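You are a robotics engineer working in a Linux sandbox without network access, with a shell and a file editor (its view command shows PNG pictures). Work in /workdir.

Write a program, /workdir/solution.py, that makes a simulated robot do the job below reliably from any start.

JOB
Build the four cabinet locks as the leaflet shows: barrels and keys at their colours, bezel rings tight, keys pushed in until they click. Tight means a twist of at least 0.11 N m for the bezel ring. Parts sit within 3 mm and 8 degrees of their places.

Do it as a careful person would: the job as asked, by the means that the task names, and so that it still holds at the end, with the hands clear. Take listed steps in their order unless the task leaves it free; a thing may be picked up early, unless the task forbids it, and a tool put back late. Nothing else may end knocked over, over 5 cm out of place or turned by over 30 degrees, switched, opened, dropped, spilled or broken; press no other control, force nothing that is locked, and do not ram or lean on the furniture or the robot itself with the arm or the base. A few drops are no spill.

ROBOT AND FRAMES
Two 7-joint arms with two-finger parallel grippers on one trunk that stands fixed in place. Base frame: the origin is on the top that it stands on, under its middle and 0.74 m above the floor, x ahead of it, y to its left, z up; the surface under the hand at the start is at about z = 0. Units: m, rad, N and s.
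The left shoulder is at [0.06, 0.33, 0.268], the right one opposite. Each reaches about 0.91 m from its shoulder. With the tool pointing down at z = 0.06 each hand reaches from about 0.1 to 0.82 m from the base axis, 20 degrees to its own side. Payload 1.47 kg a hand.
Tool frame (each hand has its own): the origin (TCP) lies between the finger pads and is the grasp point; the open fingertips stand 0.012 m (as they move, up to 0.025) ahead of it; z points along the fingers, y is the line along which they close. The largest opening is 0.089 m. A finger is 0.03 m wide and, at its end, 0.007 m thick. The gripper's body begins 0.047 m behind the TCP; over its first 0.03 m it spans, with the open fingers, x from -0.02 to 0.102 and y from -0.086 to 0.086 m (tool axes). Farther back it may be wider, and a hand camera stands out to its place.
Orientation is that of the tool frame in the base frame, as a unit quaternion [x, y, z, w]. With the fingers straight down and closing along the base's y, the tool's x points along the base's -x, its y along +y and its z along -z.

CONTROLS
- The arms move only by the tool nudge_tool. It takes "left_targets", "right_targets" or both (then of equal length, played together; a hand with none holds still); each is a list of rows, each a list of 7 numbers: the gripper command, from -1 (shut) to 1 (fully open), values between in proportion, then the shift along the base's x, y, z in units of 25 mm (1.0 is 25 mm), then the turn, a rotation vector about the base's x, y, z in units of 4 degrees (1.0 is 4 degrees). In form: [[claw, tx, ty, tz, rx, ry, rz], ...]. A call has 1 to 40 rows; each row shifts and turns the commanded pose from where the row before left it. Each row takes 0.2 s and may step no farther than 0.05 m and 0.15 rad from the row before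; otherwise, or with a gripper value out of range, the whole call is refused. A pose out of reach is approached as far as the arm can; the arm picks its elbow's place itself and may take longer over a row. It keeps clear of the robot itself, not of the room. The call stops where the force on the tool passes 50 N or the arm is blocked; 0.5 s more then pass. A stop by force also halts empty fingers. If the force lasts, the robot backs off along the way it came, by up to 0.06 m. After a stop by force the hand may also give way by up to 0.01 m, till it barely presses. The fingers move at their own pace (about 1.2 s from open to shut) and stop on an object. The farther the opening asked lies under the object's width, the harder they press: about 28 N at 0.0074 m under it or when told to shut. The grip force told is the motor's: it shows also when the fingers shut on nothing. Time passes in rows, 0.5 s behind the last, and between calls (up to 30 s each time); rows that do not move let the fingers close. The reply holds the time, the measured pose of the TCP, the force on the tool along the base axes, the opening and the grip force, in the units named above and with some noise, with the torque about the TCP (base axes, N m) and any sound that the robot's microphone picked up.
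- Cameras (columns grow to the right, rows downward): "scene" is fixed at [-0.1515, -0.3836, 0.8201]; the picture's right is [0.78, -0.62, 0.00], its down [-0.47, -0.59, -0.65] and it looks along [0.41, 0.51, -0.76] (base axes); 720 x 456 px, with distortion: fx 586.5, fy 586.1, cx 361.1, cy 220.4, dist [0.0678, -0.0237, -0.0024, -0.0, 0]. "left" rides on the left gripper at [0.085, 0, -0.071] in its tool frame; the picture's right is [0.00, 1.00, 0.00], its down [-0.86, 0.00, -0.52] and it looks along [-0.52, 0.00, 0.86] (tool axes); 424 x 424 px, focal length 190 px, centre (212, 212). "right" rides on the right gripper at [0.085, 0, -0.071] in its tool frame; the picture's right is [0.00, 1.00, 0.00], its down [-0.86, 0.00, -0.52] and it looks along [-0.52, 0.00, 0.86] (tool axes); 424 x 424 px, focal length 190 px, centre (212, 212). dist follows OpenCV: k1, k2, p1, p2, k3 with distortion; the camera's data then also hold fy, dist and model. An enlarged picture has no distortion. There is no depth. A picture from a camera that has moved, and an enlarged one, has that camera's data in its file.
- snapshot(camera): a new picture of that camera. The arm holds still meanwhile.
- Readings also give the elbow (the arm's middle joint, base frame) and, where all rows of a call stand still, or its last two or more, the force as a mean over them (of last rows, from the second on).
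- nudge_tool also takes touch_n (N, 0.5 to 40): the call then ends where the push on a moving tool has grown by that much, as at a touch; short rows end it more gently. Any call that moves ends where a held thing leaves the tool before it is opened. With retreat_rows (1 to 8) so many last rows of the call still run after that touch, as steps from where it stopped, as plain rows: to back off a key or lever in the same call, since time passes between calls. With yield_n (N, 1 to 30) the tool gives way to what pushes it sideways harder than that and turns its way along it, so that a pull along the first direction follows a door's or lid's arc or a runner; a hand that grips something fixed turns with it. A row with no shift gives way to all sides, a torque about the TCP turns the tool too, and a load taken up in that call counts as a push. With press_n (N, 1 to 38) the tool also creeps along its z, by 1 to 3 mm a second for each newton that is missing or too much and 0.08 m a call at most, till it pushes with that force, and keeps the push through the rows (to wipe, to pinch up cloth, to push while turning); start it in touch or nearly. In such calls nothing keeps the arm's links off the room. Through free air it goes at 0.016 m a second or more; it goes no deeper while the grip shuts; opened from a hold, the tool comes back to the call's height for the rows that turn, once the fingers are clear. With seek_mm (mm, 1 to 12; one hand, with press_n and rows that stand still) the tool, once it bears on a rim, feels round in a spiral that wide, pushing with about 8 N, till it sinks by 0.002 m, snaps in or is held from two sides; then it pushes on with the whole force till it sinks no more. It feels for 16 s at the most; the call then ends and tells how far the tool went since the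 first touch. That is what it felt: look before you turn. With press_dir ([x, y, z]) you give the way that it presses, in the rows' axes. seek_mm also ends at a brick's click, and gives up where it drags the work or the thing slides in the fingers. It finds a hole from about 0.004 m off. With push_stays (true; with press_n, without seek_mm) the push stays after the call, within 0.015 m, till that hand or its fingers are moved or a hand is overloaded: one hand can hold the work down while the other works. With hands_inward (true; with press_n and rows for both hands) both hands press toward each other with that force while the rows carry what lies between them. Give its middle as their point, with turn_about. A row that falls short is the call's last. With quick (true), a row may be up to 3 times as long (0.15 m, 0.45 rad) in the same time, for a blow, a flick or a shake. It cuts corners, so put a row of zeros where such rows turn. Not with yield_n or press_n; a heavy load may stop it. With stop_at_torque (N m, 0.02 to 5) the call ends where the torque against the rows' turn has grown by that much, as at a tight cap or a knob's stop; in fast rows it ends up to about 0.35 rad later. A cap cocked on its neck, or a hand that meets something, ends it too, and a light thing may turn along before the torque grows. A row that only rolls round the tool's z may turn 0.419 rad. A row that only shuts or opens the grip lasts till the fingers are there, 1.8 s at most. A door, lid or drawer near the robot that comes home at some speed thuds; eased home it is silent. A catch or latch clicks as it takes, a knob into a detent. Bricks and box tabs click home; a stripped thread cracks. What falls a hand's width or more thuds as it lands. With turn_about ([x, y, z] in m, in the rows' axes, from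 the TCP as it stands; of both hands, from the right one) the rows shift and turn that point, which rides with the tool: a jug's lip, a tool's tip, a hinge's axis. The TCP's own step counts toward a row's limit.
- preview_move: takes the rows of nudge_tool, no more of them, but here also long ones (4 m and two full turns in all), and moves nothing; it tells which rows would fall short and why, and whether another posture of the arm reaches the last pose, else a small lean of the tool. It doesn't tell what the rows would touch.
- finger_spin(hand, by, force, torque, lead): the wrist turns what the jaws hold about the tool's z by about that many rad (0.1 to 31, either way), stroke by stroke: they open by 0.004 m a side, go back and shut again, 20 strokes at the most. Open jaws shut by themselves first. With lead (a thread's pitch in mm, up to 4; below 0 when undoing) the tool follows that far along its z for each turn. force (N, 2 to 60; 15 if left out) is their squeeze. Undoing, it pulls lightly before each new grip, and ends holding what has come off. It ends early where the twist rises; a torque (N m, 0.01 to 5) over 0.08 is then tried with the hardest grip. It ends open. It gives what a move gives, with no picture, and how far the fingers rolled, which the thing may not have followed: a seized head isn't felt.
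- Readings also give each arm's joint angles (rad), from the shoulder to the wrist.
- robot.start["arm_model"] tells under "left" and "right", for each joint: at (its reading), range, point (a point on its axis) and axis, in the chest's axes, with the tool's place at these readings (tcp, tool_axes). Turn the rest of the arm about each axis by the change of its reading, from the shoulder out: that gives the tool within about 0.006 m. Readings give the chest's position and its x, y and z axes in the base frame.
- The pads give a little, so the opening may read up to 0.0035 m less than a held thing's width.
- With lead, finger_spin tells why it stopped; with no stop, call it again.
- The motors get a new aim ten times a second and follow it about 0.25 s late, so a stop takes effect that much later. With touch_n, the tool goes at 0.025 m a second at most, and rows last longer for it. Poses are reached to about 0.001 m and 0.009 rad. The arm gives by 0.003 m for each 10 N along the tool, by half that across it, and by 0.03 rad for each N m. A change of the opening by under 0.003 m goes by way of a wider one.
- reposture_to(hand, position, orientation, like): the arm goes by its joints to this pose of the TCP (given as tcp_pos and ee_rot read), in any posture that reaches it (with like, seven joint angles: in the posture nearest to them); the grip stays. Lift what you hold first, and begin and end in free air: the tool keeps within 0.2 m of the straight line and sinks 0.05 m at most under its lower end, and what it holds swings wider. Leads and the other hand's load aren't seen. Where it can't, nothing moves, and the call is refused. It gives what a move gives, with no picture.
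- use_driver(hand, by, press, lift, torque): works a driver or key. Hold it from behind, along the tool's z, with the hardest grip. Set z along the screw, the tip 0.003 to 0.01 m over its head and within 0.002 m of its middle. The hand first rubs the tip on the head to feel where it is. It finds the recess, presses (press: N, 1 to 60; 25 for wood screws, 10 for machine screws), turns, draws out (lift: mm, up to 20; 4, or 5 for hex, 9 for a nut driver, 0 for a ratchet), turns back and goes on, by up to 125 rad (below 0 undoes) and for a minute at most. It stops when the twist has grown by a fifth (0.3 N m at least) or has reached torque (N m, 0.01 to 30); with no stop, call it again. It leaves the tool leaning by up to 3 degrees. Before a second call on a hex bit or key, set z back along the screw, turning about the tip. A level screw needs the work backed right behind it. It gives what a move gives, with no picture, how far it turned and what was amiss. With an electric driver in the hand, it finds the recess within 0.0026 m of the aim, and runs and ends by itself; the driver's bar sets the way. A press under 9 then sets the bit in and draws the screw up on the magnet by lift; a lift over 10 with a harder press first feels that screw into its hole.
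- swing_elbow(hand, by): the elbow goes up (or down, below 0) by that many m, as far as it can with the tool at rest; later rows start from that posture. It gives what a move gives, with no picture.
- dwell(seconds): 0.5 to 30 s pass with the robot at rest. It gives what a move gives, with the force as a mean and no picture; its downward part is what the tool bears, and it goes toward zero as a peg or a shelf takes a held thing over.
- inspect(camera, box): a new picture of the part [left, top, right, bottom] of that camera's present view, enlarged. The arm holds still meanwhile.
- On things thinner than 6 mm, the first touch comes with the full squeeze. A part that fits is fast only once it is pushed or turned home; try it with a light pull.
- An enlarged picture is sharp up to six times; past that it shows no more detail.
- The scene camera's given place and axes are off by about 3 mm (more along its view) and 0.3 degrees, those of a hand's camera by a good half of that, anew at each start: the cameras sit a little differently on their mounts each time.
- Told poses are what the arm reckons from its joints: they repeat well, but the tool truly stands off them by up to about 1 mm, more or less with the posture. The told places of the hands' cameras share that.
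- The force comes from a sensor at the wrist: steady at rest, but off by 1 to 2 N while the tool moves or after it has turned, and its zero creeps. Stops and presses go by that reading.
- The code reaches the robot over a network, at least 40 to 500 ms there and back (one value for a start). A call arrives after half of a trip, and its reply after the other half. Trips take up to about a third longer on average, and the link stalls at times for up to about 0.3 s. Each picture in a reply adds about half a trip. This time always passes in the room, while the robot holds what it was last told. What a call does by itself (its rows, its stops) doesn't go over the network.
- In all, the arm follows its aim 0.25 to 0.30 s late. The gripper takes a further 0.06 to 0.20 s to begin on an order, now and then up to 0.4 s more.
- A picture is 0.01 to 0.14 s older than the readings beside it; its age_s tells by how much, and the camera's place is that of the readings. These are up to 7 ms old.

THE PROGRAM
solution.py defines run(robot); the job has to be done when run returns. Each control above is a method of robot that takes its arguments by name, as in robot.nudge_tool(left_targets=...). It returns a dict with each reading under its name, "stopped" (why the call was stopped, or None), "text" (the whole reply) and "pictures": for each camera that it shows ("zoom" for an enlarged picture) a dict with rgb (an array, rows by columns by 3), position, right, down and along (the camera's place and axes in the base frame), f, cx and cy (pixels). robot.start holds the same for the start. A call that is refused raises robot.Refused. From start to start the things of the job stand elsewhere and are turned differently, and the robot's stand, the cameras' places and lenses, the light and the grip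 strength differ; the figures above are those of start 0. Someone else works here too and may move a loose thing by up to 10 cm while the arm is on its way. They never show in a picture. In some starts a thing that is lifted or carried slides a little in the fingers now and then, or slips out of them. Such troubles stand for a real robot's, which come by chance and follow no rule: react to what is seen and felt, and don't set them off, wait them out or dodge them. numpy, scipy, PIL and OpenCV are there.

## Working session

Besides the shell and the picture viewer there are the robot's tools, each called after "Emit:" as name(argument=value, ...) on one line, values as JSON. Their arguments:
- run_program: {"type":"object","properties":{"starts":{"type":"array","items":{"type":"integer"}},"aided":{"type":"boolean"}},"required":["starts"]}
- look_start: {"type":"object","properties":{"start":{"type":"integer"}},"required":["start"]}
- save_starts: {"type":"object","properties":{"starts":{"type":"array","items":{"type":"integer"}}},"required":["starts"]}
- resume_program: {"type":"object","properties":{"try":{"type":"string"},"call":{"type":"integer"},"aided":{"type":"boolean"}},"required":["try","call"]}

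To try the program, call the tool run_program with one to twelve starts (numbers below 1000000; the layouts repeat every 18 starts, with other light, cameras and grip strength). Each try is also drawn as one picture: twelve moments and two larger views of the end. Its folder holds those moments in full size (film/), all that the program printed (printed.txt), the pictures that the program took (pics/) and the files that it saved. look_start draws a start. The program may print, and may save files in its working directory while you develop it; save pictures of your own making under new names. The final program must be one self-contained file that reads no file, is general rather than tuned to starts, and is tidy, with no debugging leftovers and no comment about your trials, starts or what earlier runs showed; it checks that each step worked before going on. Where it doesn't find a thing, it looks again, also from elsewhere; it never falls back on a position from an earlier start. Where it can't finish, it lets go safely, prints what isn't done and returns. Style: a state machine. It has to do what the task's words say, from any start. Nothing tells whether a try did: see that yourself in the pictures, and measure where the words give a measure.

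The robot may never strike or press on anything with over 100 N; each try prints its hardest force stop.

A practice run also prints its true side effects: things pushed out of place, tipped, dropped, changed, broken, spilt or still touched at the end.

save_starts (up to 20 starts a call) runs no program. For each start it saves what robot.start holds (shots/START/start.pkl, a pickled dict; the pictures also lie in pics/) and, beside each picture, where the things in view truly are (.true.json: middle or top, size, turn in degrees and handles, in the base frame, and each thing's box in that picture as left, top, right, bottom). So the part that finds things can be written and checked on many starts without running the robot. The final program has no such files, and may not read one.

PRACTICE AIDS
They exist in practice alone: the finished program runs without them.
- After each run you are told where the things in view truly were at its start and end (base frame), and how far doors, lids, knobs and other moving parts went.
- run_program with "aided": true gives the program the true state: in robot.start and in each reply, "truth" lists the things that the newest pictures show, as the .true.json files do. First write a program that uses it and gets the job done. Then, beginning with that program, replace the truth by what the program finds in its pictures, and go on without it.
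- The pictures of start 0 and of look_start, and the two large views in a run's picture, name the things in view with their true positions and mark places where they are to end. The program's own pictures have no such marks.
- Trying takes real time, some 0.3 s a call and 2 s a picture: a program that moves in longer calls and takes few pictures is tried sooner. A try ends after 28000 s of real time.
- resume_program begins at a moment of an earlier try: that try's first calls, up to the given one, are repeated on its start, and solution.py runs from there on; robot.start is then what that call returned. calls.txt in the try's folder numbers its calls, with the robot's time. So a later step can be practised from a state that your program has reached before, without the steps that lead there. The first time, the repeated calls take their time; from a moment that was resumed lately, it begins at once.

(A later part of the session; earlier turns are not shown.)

```bash
cd /workdir && cat src/40_arm.py src/50_room.py
```

```text
# ---------------------------------------------------------------------------- the arms

TIP = 0.025
FULL_OPENING, SLIM_OPENING = 0.089, 0.03
STRIDE, SHORT_STRIDE = 0.025, 0.004
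DOWN = np.diag([-1.0, 1.0, -1.0, 1.0])


class Mishap(Exception):
    """A step did not go as it should."""


def tool_turn(yaw, pitch=0.0):
    """The tool pointing down, turned by yaw, then leant so that pitch lowers its camera."""
    return turn(Z, yaw) @ turn(Y, -pitch) @ DOWN


def block(low, high, spacing):
    """Points on the surface of a box that is given in mm."""
    ticks = [np.linspace(a, b, int(np.ceil((b - a) / s)) + 1)
             for a, b, s in zip(low, high, np.broadcast_to(spacing, 3))]
    points = np.array(list(itertools.product(*ticks)))
    return points[((points == low) | (points == high)).any(1)] * MM


def box_planes(pose, low, high):
    normals = np.r_[pose[:3, :3].T, -pose[:3, :3].T]
    return np.c_[normals, np.r_[high, -np.array(low)] + normals @ at(pose)]


def finger_points(shut, opened):
    """Points around the room that the fingers sweep between two openings, in the tool frame."""
    inner, outer = shut / MM / 2, opened / MM / 2
    side = np.r_[block((-15, inner, -14), (15, outer + 6.5, 25), (3.75, 4, 6.5)),
                 block((-8, outer + 7, -20), (8, outer + 13, 17), (5.5, 6, 7.5))]
    return np.r_[side, side * [1, -1, 1]]


def body_points(opened):
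    """Points on the gripper's linkage, body and camera, in the tool frame."""
    half = opened / MM / 2
    side = np.r_[block((-14, half, -34), (14, half + 22, -20), 14),
                 block((-18, half + 20, -47), (18, half + 38, -34), 18),
                 block((-20, half + 30, -77), (20, min(half + 52, 88), -47), 15)]
    return np.r_[side, side * [1, -1, 1], block((-22, -50, -77), (22, 50, -47), 15),
                 block((-38, -52, -160), (38, 52, -77), 19), block((30, -24, -102), (105, 24, -55), 15)]


class Arm:
    """One arm's kinematics and its shape as balls.  All methods work on stacks of postures."""

    def __init__(self, start, name):
        model = start["arm_model"][name]
        chest = shift(start["chest position"])
        self.zero, self.limits = np.array(model["at"]), np.array(model["range"])
        self.points, self.axes = carry(chest, np.array(model["point"])), unit(np.array(model["axis"]))
        self.tool = chest @ shift(model["tcp"])
        self.tool[:3, :3] = np.array(model["tool_axes"]).T
        self.shoulder = self.points[1]
        self.side = 1 if name == "left" else -1
        out, down = self.side * self.axes, self.tool[:3, 2]
        elbow, wrist, upper = self.points[3], self.points[4], unit(self.points[2] - self.shoulder)
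        fore = self.axes[4] * np.sign(self.axes[4] @ (wrist - elbow))
        balls = [(0, self.shoulder * [1, 1, s], radius)
                 for s, radius in ((0.22, 0.065), (0.3, 0.065), (0.46, 0.058), (0.64, 0.055), (0.82, 0.05), (1, 0.055))]
        balls += [(1, self.shoulder - 0.06 * out[1] + s * upper, 0.05) for s in (0, 0.07)]
        balls += [(2, self.shoulder + s * upper, 0.05) for s in (0.13, 0.19, 0.25)]
        self.trunk = len(balls)
        balls += [(3, elbow, 0.052), (3, elbow + 0.06 * out[3], 0.05),
                  (3, wrist - 0.3 * fore + 0.045 * out[3], 0.045)]
        balls += [(4, wrist - s * fore, 0.045) for s in (0.26, 0.2, 0.14)]
        balls += [(4, wrist - s * fore + 0.05 * out[5], 0.04) for s in (0.08, 0)]
        balls += [(5, wrist, 0.045)] + [(5, at(self.tool) - s * down, 0.043) for s in (0.27, 0.22, 0.18)]
        self.links, self.centres, self.radii = (np.array(column) for column in zip(*balls))

    def chain(self, postures):
        """How each link stands against the posture in which the model was given."""
        total, frames = np.eye(4), []
        for point, axis, change in zip(self.points, self.axes, (postures - self.zero).T):
            cross = np.cross(np.eye(3), axis)
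            joint = np.tile(np.eye(4), (len(postures), 1, 1))
            joint[:, :3, :3] += (np.multiply.outer(np.sin(change), cross)
                                 + np.multiply.outer(1 - np.cos(change), cross @ cross))
            joint[:, :3, 3] = point - joint[:, :3, :3] @ point
            total = total @ joint
            frames.append(total)
        return np.stack(frames, 1)

    def shape(self, postures):
        """The tool's poses and the centres of the arm's balls."""
        frames = self.chain(postures)
        links = frames[:, self.links]
        return frames[:, 6] @ self.tool, np.einsum("nbij,bj->nbi", links[..., :3, :3], self.centres) + at(links)

    def postures_for(self, poses, swing=0.0, flipped=False):
        """Like solve, from scratch, with the elbow swung so far and the wrist bent either way."""
        postures = np.tile([0, 0, swing, 2.3, 0, 0.8, 0], (len(poses), 1))
        bearing = np.radians(heading((at(poses) - 0.2 * poses[:, :3, 2] - self.shoulder).T))
        postures[:, 0] = bearing * self.axes[0, 2] - swing
        left = self.shape(postures)[0][:, :3, :3].transpose(0, 2, 1) @ poses[:, :3, :3]
        roll = np.arctan2(left[:, 1, 0] - left[:, 0, 1], left[:, 0, 0] + left[:, 1, 1])
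        postures[:, 6] = roll * np.sign(self.axes[6] @ self.tool[:3, 2])
        postures = self.solve(poses, postures)[0]
        if flipped:
            postures[:, 4:] = postures[:, 4:] * [1, -1, 1] + [np.pi, 0, np.pi]
        postures[:, 4:] = (postures[:, 4:] + np.pi) % (2 * np.pi) - np.pi
        return self.solve(poses, postures)

    def solve(self, poses, seeds):
        """Postures near the seeds that reach the poses, and which of them do."""
        postures, free = np.array(seeds, float), [0, 1, 3, 4, 5, 6]
        for _ in range(12):
            frames = self.chain(postures)
            tools = frames[:, 6] @ self.tool
            spin = Rotation.from_matrix(poses[:, :3, :3] @ tools[:, :3, :3].transpose(0, 2, 1))
            error = np.c_[at(poses) - at(tools), 0.3 * spin.as_rotvec()]
            if norm(error, axis=1).max() < 1e-4:
                break
            axes = np.einsum("njab,jb->nja", frames[..., :3, :3], self.axes)
            points = np.einsum("njab,jb->nja", frames[..., :3, :3], self.points) + at(frames)
            rates = np.concatenate([np.cross(axes, at(tools)[:, None] - points), 0.3 * axes], 2)[:, free]
            step = np.linalg.solve(rates @ rates.transpose(0, 2, 1) + 2e-5 * np.eye(6),
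                                   rates @ error[..., None])[..., 0]
            postures[:, free] += step / np.maximum(1, abs(step).max(1, keepdims=True) / 0.4)
        return postures, (norm(error, axis=1) < 5e-4) & (self.leeway(postures).min(1) > 0.04)

    def leeway(self, postures):
        """How far each joint is from its nearer stop; the wrist roll keeps a reserve."""
        room = np.minimum(postures - self.limits[:, 0], self.limits[:, 1] - postures)
        return room - [0, 0, 0, 0, 0, 0, 0.2]

    def strain(self, postures):
        """A cost for postures near a stop, with the wrist rolled far or the arm or wrist stretched."""
        near_stop = np.maximum(0, 1 - self.leeway(postures) / [0.3, 0.3, 0.3, 0.2, 0.3, 0.3, 0.9]).sum(1)
        stretched = np.maximum(0, 1.2 - postures[:, 3]) + 4 * np.maximum(0, 0.4 - abs(postures[:, 5]))
        return near_stop + stretched + 0.3 * abs(postures[:, 4]) + abs(postures[:, 2])


class Hand:
    """One hand of the robot: its latest readings, the pose it was sent to, and its moves."""

    def __init__(self, robot, name):
        self.robot, self.name, self.arm = robot, name, Arm(robot.start, name)
        self.take(robot.start)
        self.aim, self.opening, self.home = self.pose, FULL_OPENING, (self.pose, self.posture)
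        self.lens = robot.start["pictures"][name]
        self.mount, self.grey = inv(self.pose) @ camera_pose(self.lens), BENCH_GREY
        self.load, self.held, self.span, self.turn_score = None, np.eye(4), 0.0, 0.0
        aside = [0.27, 0.01, 0.1] if name == "left" else [0.25, -0.2, 0.08]
        self.rest_pose = shift(self.arm.shoulder + aside) @ tool_turn(150 * self.arm.side)
        self.rest, self.trail = self.arm.postures_for(self.rest_pose[None])[0][0], []

    def take(self, reply):
        self.pose = shift(reply[self.name + "_tcp_pos"])
        self.pose[:3, :3] = Rotation.from_quat(reply[self.name + "_ee_rot"]).as_matrix()
        self.posture = np.array(reply[self.name + "_joint angles"])
        self.force = np.array(reply[self.name + "_contact_force"])
        self.width = reply[self.name + "_grip_width"]
        self.stopped, self.text = reply.get("stopped"), reply.get("text", "")
        if "out of reach" in self.text and not self.stopped:
            self.stopped = "the pose is out of its reach"
        if "left the tool" in (self.stopped or ""):
            self.span = np.inf
        return self.stopped

    def rows(self, start, target, stride):
        """The rows of a straight move; with shorter strides it also turns more slowly."""
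        step = step_between(start, target)
        count = min(int(np.ceil(max(norm(step[:3]), 0.24 * norm(step[3:]), stride) / stride)), 40)
        row = np.r_[2 * self.opening / FULL_OPENING - 1, step[:3] / 0.025 / count, np.degrees(step[3:]) / 4 / count]
        return [row.tolist()] * count

    def can_follow(self, poses):
        """Asks the robot whether it can go on from the first of these poses, where it stands, through the others."""
        rows = sum(map(self.rows, poses, poses[1:], (STRIDE, SHORT_STRIDE)), [])
        return not rows or "fall short" not in self.robot.preview_move(**{self.name + "_targets": rows})["text"]

    def glide(self, target, stride=STRIDE, **options):
        """Moves straight to the target; gives the reason if the robot stopped short."""
        rows = self.rows(self.aim, target, stride)
        self.take(self.robot.nudge_tool(**{self.name + "_targets": rows}, **options))
        way = unit(at(target) - at(self.aim))
        if self.stopped and "touch_n" in options:
            target = shift(way * (way @ (at(self.pose) - at(target)))) @ target
        elif self.stopped:
            target = self.pose
        self.aim = target
        return self.stopped

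    def move(self, *targets):
        """Moves through free air from one target to the next."""
        for target in targets:
            if self.glide(target):
                raise Mishap(f"the {self.name} hand was stopped: {self.stopped}")

    def feel(self, target, force, stride=2 * MM):
        """Moves down to the target until it meets that force; gives how far above it it stopped."""
        self.glide(target, stride, touch_n=force)
        return self.pose[2, 3] - target[2, 3]

    def screw(self, turns, pitch, **options):
        """Spins what is between the fingers along its thread; gives whether the twist rose as asked."""
        self.take(self.robot.finger_spin(hand=self.name, by=2 * np.pi * turns,
                                         lead=float(np.sign(turns)) * pitch / MM, **options))
        self.aim, self.opening = self.pose, self.width
        return "rose to the torque" in self.text

    def holds(self):
        return abs(self.width - self.span) < 3 * MM

    def set_opening(self, opening):
        if opening != self.opening:
            self.opening = opening
            self.glide(self.aim)

    def reposture(self, pose, posture):
        self.take(self.robot.reposture_to(
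            hand=self.name, position=at(pose).tolist(), like=posture.tolist(),
            orientation=Rotation.from_matrix(pose[:3, :3]).as_quat().tolist()))
        self.aim = self.pose if self.stopped else pose
        return self.stopped

    def photo(self, point, field):
        """An enlarged view of a square of that size around the point, taken once the arm has settled."""
        self.take(self.robot.dwell(seconds=0.5))
        local = carry(inv(self.pose @ self.mount), point)
        size = self.lens["rgb"].shape[0]
        half = int(np.clip(self.lens["f"] * field / 2 / local[2], size / 12, size / 2))
        middle = np.array([self.lens["cx"], self.lens["cy"]]) + self.lens["f"] * local[:2] / local[2]
        u, v = np.clip(middle, half, size - half).astype(int).tolist()
        picture = self.robot.inspect(camera=self.name, box=[u - half, v - half, u + half, v + half])["pictures"]["zoom"]
        pads = [box_planes(self.pose @ turn(Z, side), [-0.016, self.width / 2, -0.05],
                           [0.016, self.width / 2 + 0.014, TIP + MM]) for side in (0, 180)]
        return View(picture["rgb"], self.pose @ self.mount, picture["f"],
                    (picture["cx"], picture["cy"]), pads if local[2] < 0.35 else (), self.grey, self)


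def camera_pose(picture):
    pose = np.eye(4)
    pose[:3] = np.array([picture[key] for key in ("right", "down", "along", "position")]).T
    return pose


# ---------------------------------------------------------------------------- free room

MAP_CORNER, MAP_SIZE = np.array([-0.2, -0.8]), (1000, 1500)
MARGINS, OWN_GAP, SPARE = (1, 3, 6, 10, 50), 0.02, 0.005
HUB, BENCH_EDGE = np.array([0.3, 0.0, 0.0]), -0.03
LEAFLET_WIDTH, LEAFLET_DEPTH, LEAFLET_HEIGHT = 0.42, 0.19, 0.266
MAST_BAR = box_planes(np.eye(4), [-0.11, -0.026, 0.09], [0.072, 0.026, 0.12])
MAST_BALLS = np.array([[0, 0, 0.03, 0.025], [0, 0, 0.07, 0.025]]
                      + [[-0.19 * (z - 0.115), 0, z, 0.035] for z in np.arange(0.13, 0.8, 0.05)])


def leaflet_planes(pose, width=LEAFLET_WIDTH):
    """The wedge that the leaflet's stand takes up behind the middle of its foot."""
    face = pose[:3, :3] @ unit(np.array([-LEAFLET_HEIGHT, 0, LEAFLET_DEPTH]))
    return np.r_[box_planes(pose, [0, -width / 2, -1], [LEAFLET_DEPTH, width / 2, LEAFLET_HEIGHT]),
                 [np.r_[face, face @ at(pose) + 4 * MM]]]


def cells(points):
    return np.clip(((points[..., :2] - MAP_CORNER) / MM + 0.5).astype(np.int32), 0, np.array(MAP_SIZE) - 1)


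def stamp(heights, points):
    """Raises the map under a convex piece to the height of its top."""
    hull = cv2.convexHull(np.int32(cells(points)))[:, 0]
    (x0, y0), (x1, y1) = hull.min(0), hull.max(0) + 1
    patch = np.zeros((x1 - x0, y1 - y0), np.float32)
    cv2.fillConvexPoly(patch, np.int32(hull - [x0, y0])[:, ::-1].copy(), float(points[:, 2].max()))
    heights[x0:x1, y0:y1] = np.maximum(heights[x0:x1, y0:y1], patch)


def height_at(heights, points):
    index = cells(points)
    return heights[index[..., 0], index[..., 1]]


def ball_gaps(points, centres, radii):
    """For each point of each stack, the distance to the nearest ball."""
    points, centres, radii = (a.astype(np.float32) for a in (points, centres, radii))
    squares = ((points ** 2).sum(-1)[..., None] + (centres ** 2).sum(-1)[..., None, :]
               - 2 * points @ np.swapaxes(centres, -1, -2))
    return (np.sqrt(np.maximum(squares, 0)) - radii).min(-1)


class Room:
    """What the arms must keep clear of, and the choice of postures and ways that do."""

    def __init__(self, hands):
        self.hands = hands
        self.floor = np.zeros(MAP_SIZE, np.float32)
        stamp(self.floor, raised(circle(0.046), 0.09))
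        self.floor[:cells(BENCH_EDGE * X)[0]] += 0.045
        for hand in hands:
            stamp(self.floor, raised(circle(0.07) + hand.arm.shoulder[:2], 0.045))
        self.walls = [np.array([[0, -1, 0, -0.49]]), np.array([[-1, 0, 0, -0.68]])]
        self.leaflet = leaflet_planes(shift(0.39 * X), 2)
        self.furnish([])

    def furnish(self, pieces):
        """Maps the heights of the floor and these pieces, widened by each of the margins."""
        heights = self.floor.copy()
        for points in pieces:
            stamp(heights, points)
        self.heights = []
        for growth in np.diff((0,) + MARGINS):
            form = cv2.MORPH_ELLIPSE if growth < 10 else cv2.MORPH_RECT
            heights = cv2.dilate(heights, cv2.getStructuringElement(form, (2 * growth + 1,) * 2))
            self.heights.append(heights)

    def headroom(self, tools, points, margin, lowest=0.0):
        """How high the lowest of the tool's points is over the map, for each pose."""
        spots = carry(tools, points)
        return (spots[..., 2] - np.maximum(lowest, height_at(self.heights[MARGINS.index(margin)], spots))).min(1)

    def crowding(self, tools, fingers, body):
        """A cost for tool poses close to things on the bench; infinite where they would touch."""
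        cost = np.where(self.headroom(tools, fingers, 1) > MM, 0, np.inf)
        free = np.isfinite(cost)
        if free.any():
            tools = tools[free]
            over = self.headroom(tools, body, 10)
            cost[free] += (2 * (self.headroom(tools, fingers, 3) < MM) + (self.headroom(tools, fingers, 6) < MM)
                           + np.where(over > 3 * MM, np.maximum(0, 1.5 - over / 0.01), np.inf))
        return cost

    def off_columns(self, tools, points):
        """At which poses the tool's points keep as far from the arms' own columns as the robot wants."""
        centres, radii = (np.concatenate([getattr(hand.arm, name)[:2] for hand in self.hands])
                          for name in ("centres", "radii"))
        return ball_gaps(carry(tools, points), centres, radii).min(1) > OWN_GAP + MM

    def other(self, hand):
        return next(h for h in self.hands if h is not hand)

    def gaps(self, hand, postures, points, other_posture, spare=0.0):
        """How much more than needed the arm and the tool's points keep from all that stands up.

        spare is needed in addition from the robot itself and from the leaflet.
        """
        arm, other = hand.arm, self.other(hand).arm
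        tools, balls = arm.shape(postures)
        spots = carry(tools, points)
        other_tool, other_balls = (a[0] for a in other.shape(other_posture[None]))
        other_hand = carry(other_tool, np.array([[0, 0, -0.09], [0.07, 0, -0.08], [0, 0, -0.02]]))
        centres = np.r_[MAST_BALLS[:, :3], other_balls, other_hand]
        radii = np.r_[MAST_BALLS[:, 3], other.radii, 0.09, 0.05, 0.07]
        moving = np.concatenate([spots, balls[:, 6:]], 1)
        sizes = np.r_[np.zeros(len(points)), arm.radii[6:] + 0.008]
        gaps = ball_gaps(moving, centres, radii) - np.where(sizes, 0.032, 0.02) - spare
        solids = [(MAST_BAR, 0.009 + spare), (self.leaflet, np.minimum(0.3 * moving[..., 2] - 4 * MM, 0.015) + spare)]
        for planes, margin in solids + [(wall, 0.02) for wall in self.walls]:
            gaps = np.minimum(gaps, (moving @ planes[:, :3].T - planes[:, 3]).max(-1) - margin)
        own = ball_gaps(np.concatenate([spots, balls[:, -4:]], 1), balls[:, :arm.trunk], arm.radii[:arm.trunk])
        own -= np.r_[np.zeros(len(points)), arm.radii[-4:]] + OWN_GAP + spare
        limbs = balls[:, arm.trunk:]
        low = limbs[..., 2] - arm.radii[arm.trunk:] - height_at(self.heights[-1], limbs) - 0.01
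        return np.c_[gaps - sizes, own, low].min(1)

    def cramped(self, hand, posture):
        return self.gaps(hand, posture[None], tool_points(hand), self.other(hand).posture, 3 * SPARE)[0] < 0

    def follow(self, hand, chains, points, branch):
        """For chains of poses that the arm can pass: their numbers, first postures and costs."""
        entries, good = hand.arm.postures_for(chains[:, 0], *branch)
        postures, costs = entries.copy(), np.zeros(len(chains))
        for link in range(chains.shape[1]):
            index = np.flatnonzero(good)
            if len(index):
                after, reached = hand.arm.solve(chains[index, link], postures[index])
                gaps = self.gaps(hand, after, points, self.other(hand).rest, 0 if link else SPARE)
                good[index] = reached & (gaps > 0) & (abs(after - postures[index]).max(1) < 0.8)
                costs[index] += (hand.arm.strain(after) + np.maximum(0, 1 - gaps / 0.03)) / chains.shape[1]
                postures[index] = after
        costs += abs(entries - hand.posture) @ [0.2, 0.2, 0.2, 0.2, 0.2, 0.2, 0.1]
        return zip(np.flatnonzero(good), entries[good], costs[good])

    def options(self, hands, chains, costs, points, shelf=100):
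        """Yields (hand, chain number, first posture) for chains of poses, good ones first."""
        order = np.argsort(costs, kind="stable")[:np.isfinite(costs).sum()]
        for branches in (((0, False), (0, True)), ((-0.6, False), (0.6, False))):
            for first in range(0, len(order), shelf):
                index = order[first:first + shelf]
                found = [(cost + costs[index[i]], hand, index[i], entry)
                         for hand, branch in itertools.product(hands, branches)
                         for i, entry, cost in self.follow(hand, chains[index], points, branch)]
                for option in sorted(found, key=lambda option: option[0]):
                    yield option[1:]

    def passable(self, hand, first, last, points):
        """Whether the arm can go from one posture to the other, all joints at once."""
        postures = np.linspace(first, last, int(abs(last - first).max() / 0.03) + 4)
        gaps = np.minimum(self.gaps(hand, postures, points, self.other(hand).posture, SPARE),
                          self.headroom(hand.arm.shape(postures)[0], points, 10, 0.04) - 0.015)
        gained = np.minimum(np.maximum.accumulate(gaps), np.maximum.accumulate(gaps[::-1])[::-1])
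        return (gaps > np.minimum(0, gained - 2 * MM)).all()

    def route(self, hand, pose, posture):
        """Stops (pose, posture) on a free way to the pose: straight, else higher up; or None."""
        points = tool_points(hand)
        middle = np.array([shift(HUB + [-0.03, 0.1 * hand.arm.side, 0.3]) @ tool_turn(140 * hand.arm.side)])
        middle = (middle[0], hand.arm.postures_for(middle)[0][0])

        def stop_over(low_pose, low_posture, lift):
            high = shift(lift * Z + 0.3 * lift * unit((HUB - at(low_pose)) * [1, 1, 0])) @ low_pose
            postures, good = hand.arm.solve(high[None], low_posture[None])
            good &= self.gaps(hand, postures, points, self.other(hand).posture, 2 * SPARE) > 0
            return [(high, postures[0])] if lift and good[0] else []

        lifts, cramped, known = (0, 0.04, 0.1, 0.2), self.cramped(hand, posture), {}
        leave = {lift: stop_over(hand.pose, hand.posture, lift) for lift in lifts}
        arrive = {lift: stop_over(pose, posture, lift) for lift in lifts}
        pairs = sorted(itertools.product(lifts, lifts), key=lambda pair: sum(pair) + (cramped and not arrive[pair[1]]))
        for between, (up, down) in itertools.product(([], [middle]), pairs):
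            stops = leave[up] + between + arrive[down] + [(pose, posture)]
            for first, last in zip([hand.posture] + [stop[1] for stop in stops], [stop[1] for stop in stops]):
                leg = first.tobytes() + last.tobytes()
                if leg not in known:
                    known[leg] = self.passable(hand, first, last, points)
                if not known[leg]:
                    break
            else:
                return stops
        return None

    def hop(self, hand, pose, posture, splits=2):
        """One leg of a route, done in thirds if the robot refuses it whole; gives whether it got there.

        A cramped pose is entered in a straight line: by its joints the robot might choose another posture.
        """
        start, step = (hand.aim, hand.posture), step_between(hand.aim, pose)
        try:
            if norm(step) < 0.21 and abs(posture - hand.posture).max() < 0.8 and self.cramped(hand, posture):
                if not hand.can_follow([hand.aim, pose]):
                    return False
                hand.move(pose)
            elif hand.reposture(pose, posture):
                raise Mishap(f"the {hand.name} arm was stopped: {hand.stopped}")
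        except hand.robot.Refused:
            thirds = np.linspace(hand.posture, posture, 4)[1:3]
            stops = [*zip(hand.arm.shape(thirds)[0], thirds), (pose, posture)]
            return splits > 0 and all(self.hop(hand, *stop, splits - 1) for stop in stops)
        hand.trail.append(start)
        return True

    def travel(self, hand, pose, posture):
        """Takes the hand to the pose; False where there is no way or the robot refuses it."""
        stops = self.route(hand, pose, posture)
        return stops is not None and all(self.hop(hand, *stop) for stop in stops)

    def park(self, hand):
        """Takes the arm to its rest, if need be back along the way it came."""
        for stop in hand.trail[:-12:-1] + [(hand.rest_pose, hand.rest)]:
            if abs(hand.posture - hand.rest).max() < 0.15 or self.travel(hand, hand.rest_pose, hand.rest):
                return
            self.travel(hand, *stop)

    def reach(self, options, chains, tries=25):
        """Goes to the start of the first option that works; gives (hand, index) or None."""
        in_vain = []
        fresh = ((hand, index, posture) for hand, index, posture in options
                 if not any(hand is other and abs(posture - failed).max() < 0.2 for other, failed in in_vain))
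        for hand, index, posture in itertools.islice(fresh, tries):
            self.park(self.other(hand))
            if self.travel(hand, chains[index, 0], posture) and hand.can_follow(chains[index]):
                return hand, index
            in_vain.append((hand, posture))
        return None


def tool_points(hand, opening=None):
    """Points on the hand and on what it holds, in the tool frame."""
    opening = hand.width if opening is None else opening
    load = [carry(hand.held, piece)[::3] for piece in hand.load.kind.pieces] if hand.load else []
    return np.concatenate([finger_points(opening, opening)[::4], body_points(opening)] + load)
```

```bash
cd /workdir && cat src/70_parts.py src/80_scout.py dev/lying.py
```

```text
# ---------------------------------------------------------------------------- the parts

def leaning(*leans, spin=0):
    """A part's orientations when it leans that far, to every side."""
    return [turn(Z, way) @ turn(Y, lean) @ turn(Z, spin) for lean in leans
            for way in np.linspace(0, 360, int(1 + 27 * np.sin(np.radians(lean))), endpoint=False)]


UPRIGHT, SPINS = leaning(0), [turn(Z, spin) for spin in range(-90, 90, 15)]


class Kind:
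    """A sort of part.

    rests: the orientations in which it may lie: upright, those that are common besides, and rare ones;
    ends: its foot and top along z, in mm; paint: points of its coloured piece;
    usual: how much of its outline normally shows; sure: the score above which it is beyond doubt.
    """

    def __init__(self, name, shape, ends, usual, sure=1.0, rests=(UPRIGHT,), paint=None):
        self.name, self.shape, self.usual, self.sure, self.rests, self.paint = name, shape, usual, sure, rests, paint
        self.foot, self.top = np.array(ends) * MM
        self.lift = min(self.top - self.foot, 0.03)
        self.pieces = shape.pieces()
        self.points = np.concatenate(self.pieces)

    def depth(self, pose):
        """How far the part reaches below its origin when it is turned like that."""
        return -min((self.points @ pose[2, :3]).min(), self.foot * pose[2, 2])


HOUSINGS = Kind("housing", HOUSING, (-17.5, 17.8), 130, 0.64,
                [UPRIGHT, leaning(20, 73, 100, 180), leaning(45, 60, 87, 114, 128, 143, 160)])
BARRELS = Kind("barrel", BARREL, (-17, 17), 95, 0.6,
               [UPRIGHT, leaning(68, 88, 108), leaning(20, 45, 128)], np.concatenate(BARREL.pieces()[2:]))
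RINGS = Kind("bezel ring", RING, (-6.5, 6.5), 135, 0.76,
             [UPRIGHT, leaning(20, 90, 160, 180), leaning(40, 70, 110, 140)])
KEYS = Kind("key", KEY, (-40, 11), 100, 0.54,
            [SPINS, leaning(92) + leaning(92, spin=90),
             leaning(20, 45, 70, 108, spin=90) + leaning(92, spin=60) + leaning(92, spin=120)
             + [spun @ turn(Y, 180) for spun in SPINS]], BOW.pieces()[0])
CUPS = Kind("cup", CUP, (-7, 7), 70)
HOLDERS = Kind("key holder", HOLDER, (-40, -17), 1)
NESTS = Kind("nest", NEST, (-12, 0), 100)
SEATED_HOUSINGS = Kind("housing", SEATED_HOUSING, (-17.5, 17.8), 150)
SEATED_BARRELS = Kind("barrel", SEATED_BARREL, (-17, 17), 150, paint=BARRELS.paint)
SEATED_KEYS = Kind("key", BOW, (-40, 11), 50, rests=[SPINS], paint=KEYS.paint)
SORTS = [(HOUSINGS, None), (RINGS, None)] + list(itertools.product((BARRELS, KEYS), COLOURS))


class Part:
    def __init__(self, kind, colour, pose, score=0.0):
        self.kind, self.colour, self.pose, self.score = kind, colour, pose, score

    @property
    def sort(self):
        return self.kind, self.colour

    def pieces(self):
        return [carry(self.pose, piece) for piece in self.kind.pieces]

    def level(self):
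        """The height of its lowest point."""
        return self.pose[2, 3] - self.kind.depth(self.pose)

    def among(self, others):
        """Whether it takes up the same place as one of the others."""
        return any(norm((at(self.pose) - at(other.pose))[:2]) < 0.013 for other in others)

    def __str__(self):
        return f"{self.colour} {self.kind.name}" if self.colour else self.kind.name


def likeliest(parts):
    return sorted(parts, key=lambda part: -part.score - 0.04 * (tilt(part.pose) < 6))


def likeness(view, kind, colour, pose):
    """0..1 for how well the picture's colours and shades suit the part at that pose."""
    if colour:
        inside = silhouette(view.project(carry(pose, kind.paint)), view.size[::-1])
        near, far = (cv2.dilate(inside, np.ones((3, 3), np.uint8), iterations=int(r / view.grain(at(pose))) + 1)
                     for r in (0.8 * MM, 3 * MM))
        tint, around = view.tint(colour), far - near
        filled, spilt = ((tint * zone).sum() / (zone.sum() + 1) for zone in (inside, around))
        return float(np.clip(2.5 * filled - 0.2, 0, 1) * np.clip(1.25 - spilt, 0.3, 1))
    slant = angle(pose[:3, 2], view.eye - at(pose))
    if kind is HOUSINGS and 55 < slant < 140 and view.grain(at(pose)) < 0.25 * MM:
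        return min(1.0, 0.45 + 1.5 * support(view, THREAD, pose))
    if kind in (RINGS, NESTS) or slant > 55:
        return 1.0
    hole, rim, near = (np.median(view.tones(carry(pose, raised(circle(r * MM), kind.top))).mean(1))
                       for r in (5.6, 9.1, 24))
    if kind is CUPS:
        return float(np.clip(1 + 5 * (near - rim), 0, 1))
    bright = np.clip(1.6 + 4 * (rim - near), 0.4, 1) if tilt(pose) < 30 else 1
    return float(np.clip(4 * (rim - hole) - 0.2, 0, 1) * bright)


class Finder:
    """Finds parts in views of one spot.  Edges of the known (shape, pose) pairs count for little."""

    REACH = 0.024

    def __init__(self, views, room=None, known=()):
        self.views, self.room = views, room
        self.explained = [np.concatenate([np.zeros((0, 4))] + [np.hstack(view.edges(shape, pose)[1:3])
                                                               for shape, pose in known]) for view in views]

    def rate(self, kind, colour, poses):
        """The part that the views show at these poses, with a score (0..1) for how well they bear it out."""
        scores = [support(view, kind.shape, pose, explained) * likeness(view, kind, colour, pose)
                  * min(1, 0.4 + 0.6 * view.edges(kind.shape, pose)[3].sum() / kind.usual)
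                  for view, pose, explained in zip(self.views, poses, self.explained)]
        return Part(kind, colour, np.mean(poses, axis=0), (np.mean(scores) + min(scores)) / 2)

    def refine(self, kind, colour, pose):
        """Fits a rough pose to the views; gives the part."""
        firmness, small = doubt((6, 6, 4), (10, 10, 10)), [view.coarse(at(pose)) for view in self.views]
        poses = fit_together(small, kind.shape, pose, firmness, (2.2, 1.8, 1.4, 1.2), [pose] * len(small))
        if small != self.views:
            poses = fit_together(self.views, kind.shape, pose, firmness, (1.2, 0.9, 0.7, 0.5, 0.5), poses)
        return self.rate(kind, colour, poses)

    def locate(self, kind, colour, place):
        """The part that should stand at about this place, as the views show it."""
        small, eyes, found = [view.coarse(at(place)) for view in self.views], [view.eye for view in self.views], []
        for pose in place @ np.array(kind.rests[0]):
            spots = [at(slide(view, kind.shape, pose, 0.018, colour, kind.paint)) for view in small]
            found.append(self.refine(kind, colour, moved_to(pose, crossing(eyes, spots))))
        return likeliest(found)[0]

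    def resting_spots(self, point, step):
        """A grid around the point on the floor; with several views, at every level of what stands there."""
        ticks = np.arange(-self.REACH, self.REACH, step)
        ground = np.stack(np.meshgrid(point[0] + ticks, point[1] + ticks, 0.0), -1)[:, :, 0]
        floor, top = height_at(self.room.floor, ground)[..., None], height_at(self.room.heights[0], ground).max()
        if len(self.views) == 1:
            return ground + np.minimum(floor, 0.01) * Z
        levels = np.arange(floor.min() - 2 * MM, min(top, 0.052) + 2.5 * MM, MM)
        return np.concatenate([ground + level * Z for level in levels])

    def guesses(self, kind, colour, rests, point, count):
        """The rough poses near a point, turned about like one of the rests, that suit the views best."""
        small = [view.coarse(point) for view in self.views]
        grain = small[0].grain(point)
        if colour and small[0].tint_around(colour, small[0].project(point), int((self.REACH + 0.02) / grain)).sum() < 15:
            return []
        spots = self.resting_spots(point, grain)
        middle, lift = spots.mean((0, 1)), kind.depth(rests[0]) * Z
        shifts = [np.float32(view.project(spots + lift) - view.project(middle + lift)) for view in small]
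        span = min(int(abs(np.array(shifts)).max()) + 1, PAD)

        def placed(rest):
            pose = moved_to(rest, middle + kind.depth(rest) * Z)
            scores = sum(sample(agreement(view, kind.shape, pose, span, colour, kind.paint), pixels + span)
                         for view, pixels in zip(small, shifts)) / len(small)
            return Part(kind, colour, shift(spots.reshape(-1, 3)[scores.argmax()] - middle) @ pose, scores.max())

        found = likeliest(map(placed, rests))
        if len(rests) > 20:
            sways = [np.eye(4)] + [turn(axis, 5) for axis in raised(circle(1)[::8], 0)]
            found = likeliest(likeliest(placed(part.pose @ sway) for sway in sways)[0] for part in found[:3 * count])
        return [part.pose for part in found[:count] if part.score > 0.2]

    def candidates(self, sorts, point, group, count=1):
        """Parts that may be near the point, so many of each sort, lying as in that group of rests."""
        return [self.refine(kind, colour, pose) for kind, colour in sorts
                for pose in self.guesses(kind, colour, kind.rests[group], point, count)]

    def busy_spots(self):
        """Where a view from above has unexplained edges on the bench that run in several directions."""
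        view, room = self.views[0], self.room
        du, dv = view.slopes
        ground = view.on_level(np.indices(view.size).T.reshape(-1, 2), 0.015)
        free = height_at(room.floor, ground) < 0.04
        for screen in [room.leaflet, MAST_BAR] + room.walls:
            free &= ~behind(ground, view.eye, screen)
        free = free.reshape(du.shape[:2]).astype(np.uint8)
        free[tuple(np.round(self.explained[0][:, 1::-1]).astype(int).T)] = 0
        power = (du * du + dv * dv) @ THIRDS
        weight = cv2.erode(free, np.ones((5, 5), np.uint8)) * (power > view.faint ** 2) / (power + 2 * view.faint ** 2)
        uu, uv, vv = (cv2.GaussianBlur(weight * (product @ THIRDS), (0, 0), 10) for product in (du * du, du * dv, dv * dv))
        busy = uu + vv - np.hypot(uu - vv, 2 * uv)
        spots = []
        while busy.max() > 0.13:
            u, v = cv2.minMaxLoc(busy)[3]
            spots.append(ground[v * view.size[0] + u])
            cv2.rectangle(busy, (u - 30, v - 30), (u + 30, v + 30), 0, -1)
        return spots


# ---------------------------------------------------------------------------- looking around

TILES = [(x, y) for y in (-0.315, -0.105, 0.105, 0.315) for x in (0.09, 0.29, 0.49)]
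WIDER_TILES = [(x, y) for y in (-0.6, -0.42, -0.21, 0, 0.21, 0.42) for x in (0, 0.19, 0.39, 0.58)]


class Scout:
    """Takes the cameras around and keeps track of where things are."""

    def __init__(self, hands):
        self.hands, self.room = hands, Room(hands)
        self.fixture, self.colours = None, None
        self.parts, self.fixed = [], []

    def refresh(self, *without):
        """Brings the room's map up to date, leaving out some parts."""
        self.room.furnish([piece for part in self.parts + self.fixed if part not in without for piece in part.pieces()])

    def finder(self, views):
        known = [(part.kind.shape, part.pose) for part in self.parts + self.fixed]
        return Finder(views, self.room, [(WHOLE_FIXTURE, self.fixture)] + known)

    def photo_from(self, hands, poses, costs, point, field, opening):
        """A view of the point from the best of these tool poses that a hand can reach, or None."""
        poses, hand = np.array(poses), hands[0]
        sight = np.linspace(at(hand.mount), carry(inv(poses[0]), point), 12)[:8]
        points = tool_points(hand, opening)
        costs = np.where(self.room.headroom(poses, points, 10) > 0.015, costs, np.inf)
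        reached = self.room.reach(self.room.options(hands, poses[:, None], costs, np.r_[points, sight]), poses[:, None])
        if reached and abs(reached[0].width - opening) > 0.02:
            reached[0].set_opening(opening)
        return reached and reached[0].photo(point, field)

    def overview(self, spot):
        """A view of the bench around a spot from high above, with the fingers out of the picture."""
        point, poses, costs = np.r_[spot[:2], 0], [], []
        inward = (HUB - point) / max(norm(HUB - point), 0.25)
        for lean, roll in itertools.product((0.06, 0.13, 0.22), range(0, 360, 30)):
            way = unit(0.4 * Z + lean * inward)
            poses.append(pointed(shift(point + 0.41 * way) @ tool_turn(roll), -way) @ inv(self.hands[0].mount))
            costs.append(15 * lean + 1.5 * (roll % 90 > 0))
        return self.photo_from(self.hands, poses, costs, point, 0.3, FULL_OPENING)

    def overviews(self, spots):
        views = [view for view in map(self.overview, spots) if view]
        for hand in self.hands:
            hand.set_opening(min(hand.opening, SLIM_OPENING))
        return views

    def close_look(self, point, unlike=(), hands=None, yaw=None, distance=0.1, field=0.08):
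        """A view of a point from near by: from another side than those views, or with that yaw of the tool."""
        poses, costs = [], []
        for way, pitch in itertools.product(range(0, 360, 20), (0, -20, -40, -55, 15)):
            poses.append(shift(point) @ tool_turn(way, pitch) @ shift(-distance * Z))
            sight = at(poses[-1] @ self.hands[0].mount) - point
            costs.append(abs(pitch) / 10 + (0 if yaw is None else abs((way - yaw + 180) % 360 - 180) / 20)
                         + sum(max(0, 35 - angle(sight, view.eye - point)) / 3 for view in unlike))
        return self.photo_from(hands or self.hands, poses, costs, point, field, SLIM_OPENING)

    def map_bench(self, views):
        """Finds the fixture, the boards and the leaflet; False if the fixture does not show."""
        self.fixture = find_fixture(views)
        self.colours = None if self.fixture is None else mark_colours(views, self.fixture)
        if not self.colours:
            return False
        for piece in find_boards(views) + [carry(self.fixture, piece) for piece in FIXTURE.pieces()]:
            stamp(self.room.floor, piece)
        x, y, _ = at(self.fixture)
        self.room.walls = [np.array([[0, -1, 0, -y - 0.595]]), np.array([[-1, 0, 0, -x - 0.45]]),
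                           np.array([[0, 1, 0, y - 0.62], [0, 0, 1, LEAFLET_HEIGHT]])]
        leaflet = find_leaflet(views)
        self.room.leaflet = leaflet_planes(shift((x + 0.17) * X), 2) if leaflet is None else leaflet_planes(leaflet)
        self.refresh()
        return True

    def calibrate(self, earlier):
        """Measures each camera's seat and colour cast on the fixture, and corrects the earlier views."""
        found = []
        plate = carry(self.fixture, np.array(list(itertools.product((-12, 0, 12, 22), (-56, 0, 56), [10]))) * MM)
        for hand in sorted(self.hands, key=lambda hand: -abs(hand.posture - hand.rest).max()):
            views = [self.close_look(at(self.fixture) + 0.016 * Z, (), [hand], hand.arm.side * yaw, distance, field)
                     for distance, field, yaws in ((0.2, 0.24, (20, 140, 260)), (0.1, 0.13, (260, 140, 20)))
                     for yaw in yaws]
            views = [view for view in views if view]
            if not views:
                raise Mishap(f"the {hand.name} camera could not be brought over the fixture")
            skew, fixture = calibrate(views, self.fixture)
            hand.mount, hand.grey = hand.mount @ skew, np.median([view.tones(plate) for view in views], (0, 1))
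            found.append(fixture)
            for view in earlier:
                if view.owner is hand:
                    view.camera, view.grey = view.camera @ skew, hand.grey
        self.fixture = levelled(np.mean(found, axis=0))

    def sightings(self, views, sorts, group, least):
        """What may be parts of these sorts in views from above, the likeliest first."""
        finders = [self.finder([view]) for view in views if sorts]
        return likeliest(part for finder in finders for spot in finder.busy_spots()
                         for part in finder.candidates(sorts, spot, group) if part.score > least)

    def find_cups(self, views):
        for cup in self.sightings(views, [(CUPS, None)], 0, 0.5):
            if height_at(self.room.floor, at(cup.pose)) > 0 and not cup.among(self.fixed):
                self.fixed.append(Part(CUPS, None, shift(at(cup.pose))))
        self.refresh()

    def identify(self, views, point, missing):
        """The new part that the views show near the point, or None.  Only missing ones may have fallen."""
        finder, found = self.finder(views), []
        for group, sorts in enumerate((SORTS, missing, missing)):
            found = likeliest(found + [part for part in finder.candidates(sorts, point, group, 3 if group else 1)
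                                       if not self.known(part) and (len(views) < 2 or self.borne(part))])
            if found and found[0].score > found[0].kind.sure:
                break
        return found[0] if found else None

    def examine(self, point, wanted):
        """Looks at a spot from two sides, in doubt from three, and notes the part that is there, if any."""
        views = []
        for least in (0.3, 0.36, 0.42):
            views += filter(None, [self.close_look(point, views)])
            part = views and self.identify(views, point, self.missing(wanted))
            if not part or part.score < least - 0.06 * bool(part.colour):
                return
            if len(views) > 1 and part.score > part.kind.sure:
                break
            point = at(part.pose)
        self.note(part)

    def verify(self, part):
        """A part as it shows from two sides near its supposed pose, in doubt from others; also those views."""
        views, found = [], []
        for _ in range(4):
            views += filter(None, [self.close_look(at(part.pose), views)])
            if len(views) > 1:
                found.append((Finder(views[-2:]).locate(*part.sort, part.pose), views[-2:]))
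                if found[-1][0].score > 0.55:
                    break
        if not found:
            raise Mishap(f"no camera can be brought over the {part}")
        return max(found, key=lambda seen: seen[0].score)

    def known(self, part):
        """Whether the part is one that is noted already, loose or built in."""
        return part.among(self.parts + [thing for thing in self.fixed if str(thing) == str(part)])

    def borne(self, part):
        """Whether the part rests on something, and neither floats nor sinks into the bench."""
        return -0.006 < part.level() < height_at(self.room.heights[-2], at(part.pose)) + 0.006

    def note(self, part):
        """Adds a loose part; one that is on a level surface is set exactly on it."""
        axis = part.pose[:3, 2]
        if part.kind is not KEYS:
            part.pose = shift(at(part.pose)) @ turn(Z, heading(axis)) @ turn(Y, tilt(part.pose))
        standing = tilt(part.pose) < 5 or tilt(part.pose) > 175
        if standing:
            part.pose = pointed(part.pose, Z * np.sign(axis[2]))
        under = height_at(self.room.floor, at(part.pose) if standing else carry(part.pose, part.kind.points))
        if under.min() == under.max() and abs(part.level() - under.max()) < 3 * MM:
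            part.pose = shift((under.max() - part.level()) * Z) @ part.pose
        if part.kind is KEYS and tilt(part.pose) < 5 and part.level() < 0.014 and not part.among(self.fixed):
            self.fixed.append(Part(HOLDERS, None, part.pose))
        if part.kind is HOUSINGS:
            self.fixed = [thing for thing in self.fixed if thing.kind is not CUPS or not part.among([thing])]
        self.parts.append(part)
        self.refresh()

    def forget(self, part):
        self.parts = [other for other in self.parts if other is not part]
        self.refresh()

    def missing(self, wanted):
        return list(collections.Counter(wanted) - collections.Counter(part.sort for part in self.parts))

    def hunt(self, views, wanted):
        """Examines what looks like a wanted part in these views; gives whether all are now known."""
        for group, least in ((0, 0.45), (1, 0.33), (0, 0.25)):
            tried, missing = [], self.missing(wanted)
            for part in self.sightings(views, missing, group, least):
                missing = self.missing(wanted)
                in_vain = [other for other in tried if not other.among(self.parts)]
                if part.sort in missing and not (self.known(part) or part.among(tried)) and len(in_vain) < 3 + len(views) / 2:
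                    tried.append(part)
                    self.examine(at(part.pose), wanted)
        return not self.missing(wanted)


src=open('/workdir/dev/dry.py').read(); exec(src[:src.index('for i in [int')])
import io,contextlib
Job.reach_grasp=rg
def one(seed,kind):
    rng=np.random.default_rng(seed); i=int(rng.integers(18)); H,S=fake(i); J=Job(H[0].robot); J.hands,J.scout,J.room,J.hand=H,S,S.room,H[0]
    for h in H: h.set_opening(.03); h.posture=h.rest; h.pose=h.aim=h.rest_pose
    T=fake_bench(i,S); n=ORDER.index(kind); k=int(rng.integers(4)); log=[]
    J.locks=[Lock(c,S.fixture@shift(y*MM*Y)) for c,y in zip(S.colours,NEST_ROW)]
    for t in T:
        kk,c=kind_of(t['name'])
        if kk: S.note(Part(kk,c,shift(np.array(t['centre'])+[0,0,.015*(kk is KEYS)])@turn(Z,t['yaw']+90*(kk is KEYS)),1))
    S.fixed+=[Part(CUPS,None,S.fixture@shift([x,-.205,.015])) for x in(-.051,.003,.057,.111)]
    for j,l in enumerate(J.locks):
        while l.done<n+(j<k):
            p=[p for p in S.parts if p.sort==l.needs()[0]]; S.parts=[q for q in S.parts if not p or q is not p[0]]
            l.stack.append(Part(l.step.built,None,l.place(l.step.end))); S.fixed.append(l.stack[-1])
    lock=J.locks[k]; c=[p for p in S.parts if p.sort==lock.needs()[0]]
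    if not c: return None
    for p in c: S.forget(p)
    for _ in range(500):
        po=shift(at(c[0].pose)*[1,1,0]+np.r_[rng.normal(0,.035,2),0])@turn(Z,rng.uniform(0,360))@turn(Y,{KEYS:90,BARRELS:88,HOUSINGS:rng.choice([100,73]),RINGS:180}[kind])@turn(Z,90*(kind is KEYS))
        pts=np.concatenate([carry(po,p) for p in kind.pieces]); u=height_at(S.room.heights[0],np.r_[pts,[at(po)],(pts+at(po))/2]); f=height_at(S.room.floor,pts)
        if u.max()==f.min()<.02 and (pts@S.room.leaflet[:,:3].T-S.room.leaflet[:,3]).max(1).min()>0: break
    p=Part(*lock.needs()[0],po,1); p.pose=shift((f.max()-p.level()+rng.normal(0,.0005))*Z)@po@turn(Z,rng.normal(0,4))@turn(X,rng.normal(0,2.5)); S.note(p)
    log.append(f'{seed} L{i} {lock.colour} {(at(po)*1000).round()[:2]} h{heading(po[:3,2]):.0f}')
    def ex(pt,w):
        d=getattr(J,'dropped',None); J.dropped=None
        if d:
            if tilt(d.pose)>45: d.pose=shift(-d.level()*Z)@d.pose@turn(Z,rng.normal(0,4))
            log.append(f'A{tilt(d.pose):.0f}{(at(d.pose)*1000).round()[:2]}'); S.note(d)
        elif J.part not in S.parts: S.note(J.part)
    S.examine=ex; S.hunt=lambda *a:True; S.overviews=lambda s:[]; J.survey=lambda:State.CHOOSE; J.finish=lambda:State.DONE
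    def aft(t): log.append('!'+str(t).replace('no hand can reach ','')[:12]); return State.DONE if sum(x[0]=='!' for x in log)>1 else af(J,t)
    def ins(): log.append('OK'); return State.DONE
    ch=J.choose; J.choose=lambda:ch() if lock.open else State.DONE
    J.after=aft; J.insert=ins; J.run(); return log
if __name__=='__main__':
    kind=dict(k=KEYS,b=BARRELS,h=HOUSINGS,r=RINGS)[sys.argv[1]]; R=[]
    for seed in eval(sys.argv[2]):
        r=one(seed,kind)
        if r: R.append(r)
        if r and (r[-1]!='OK' or len(r)>5 or len(sys.argv)>3): print(' '.join(r).replace('. ',' ').replace('.]',']')[:150],flush=True)
    print(kind.name,sum(r[-1]=='OK' for r in R),'of',len(R),'steps',np.mean([len(r)-2 for r in R]).round(2))
```

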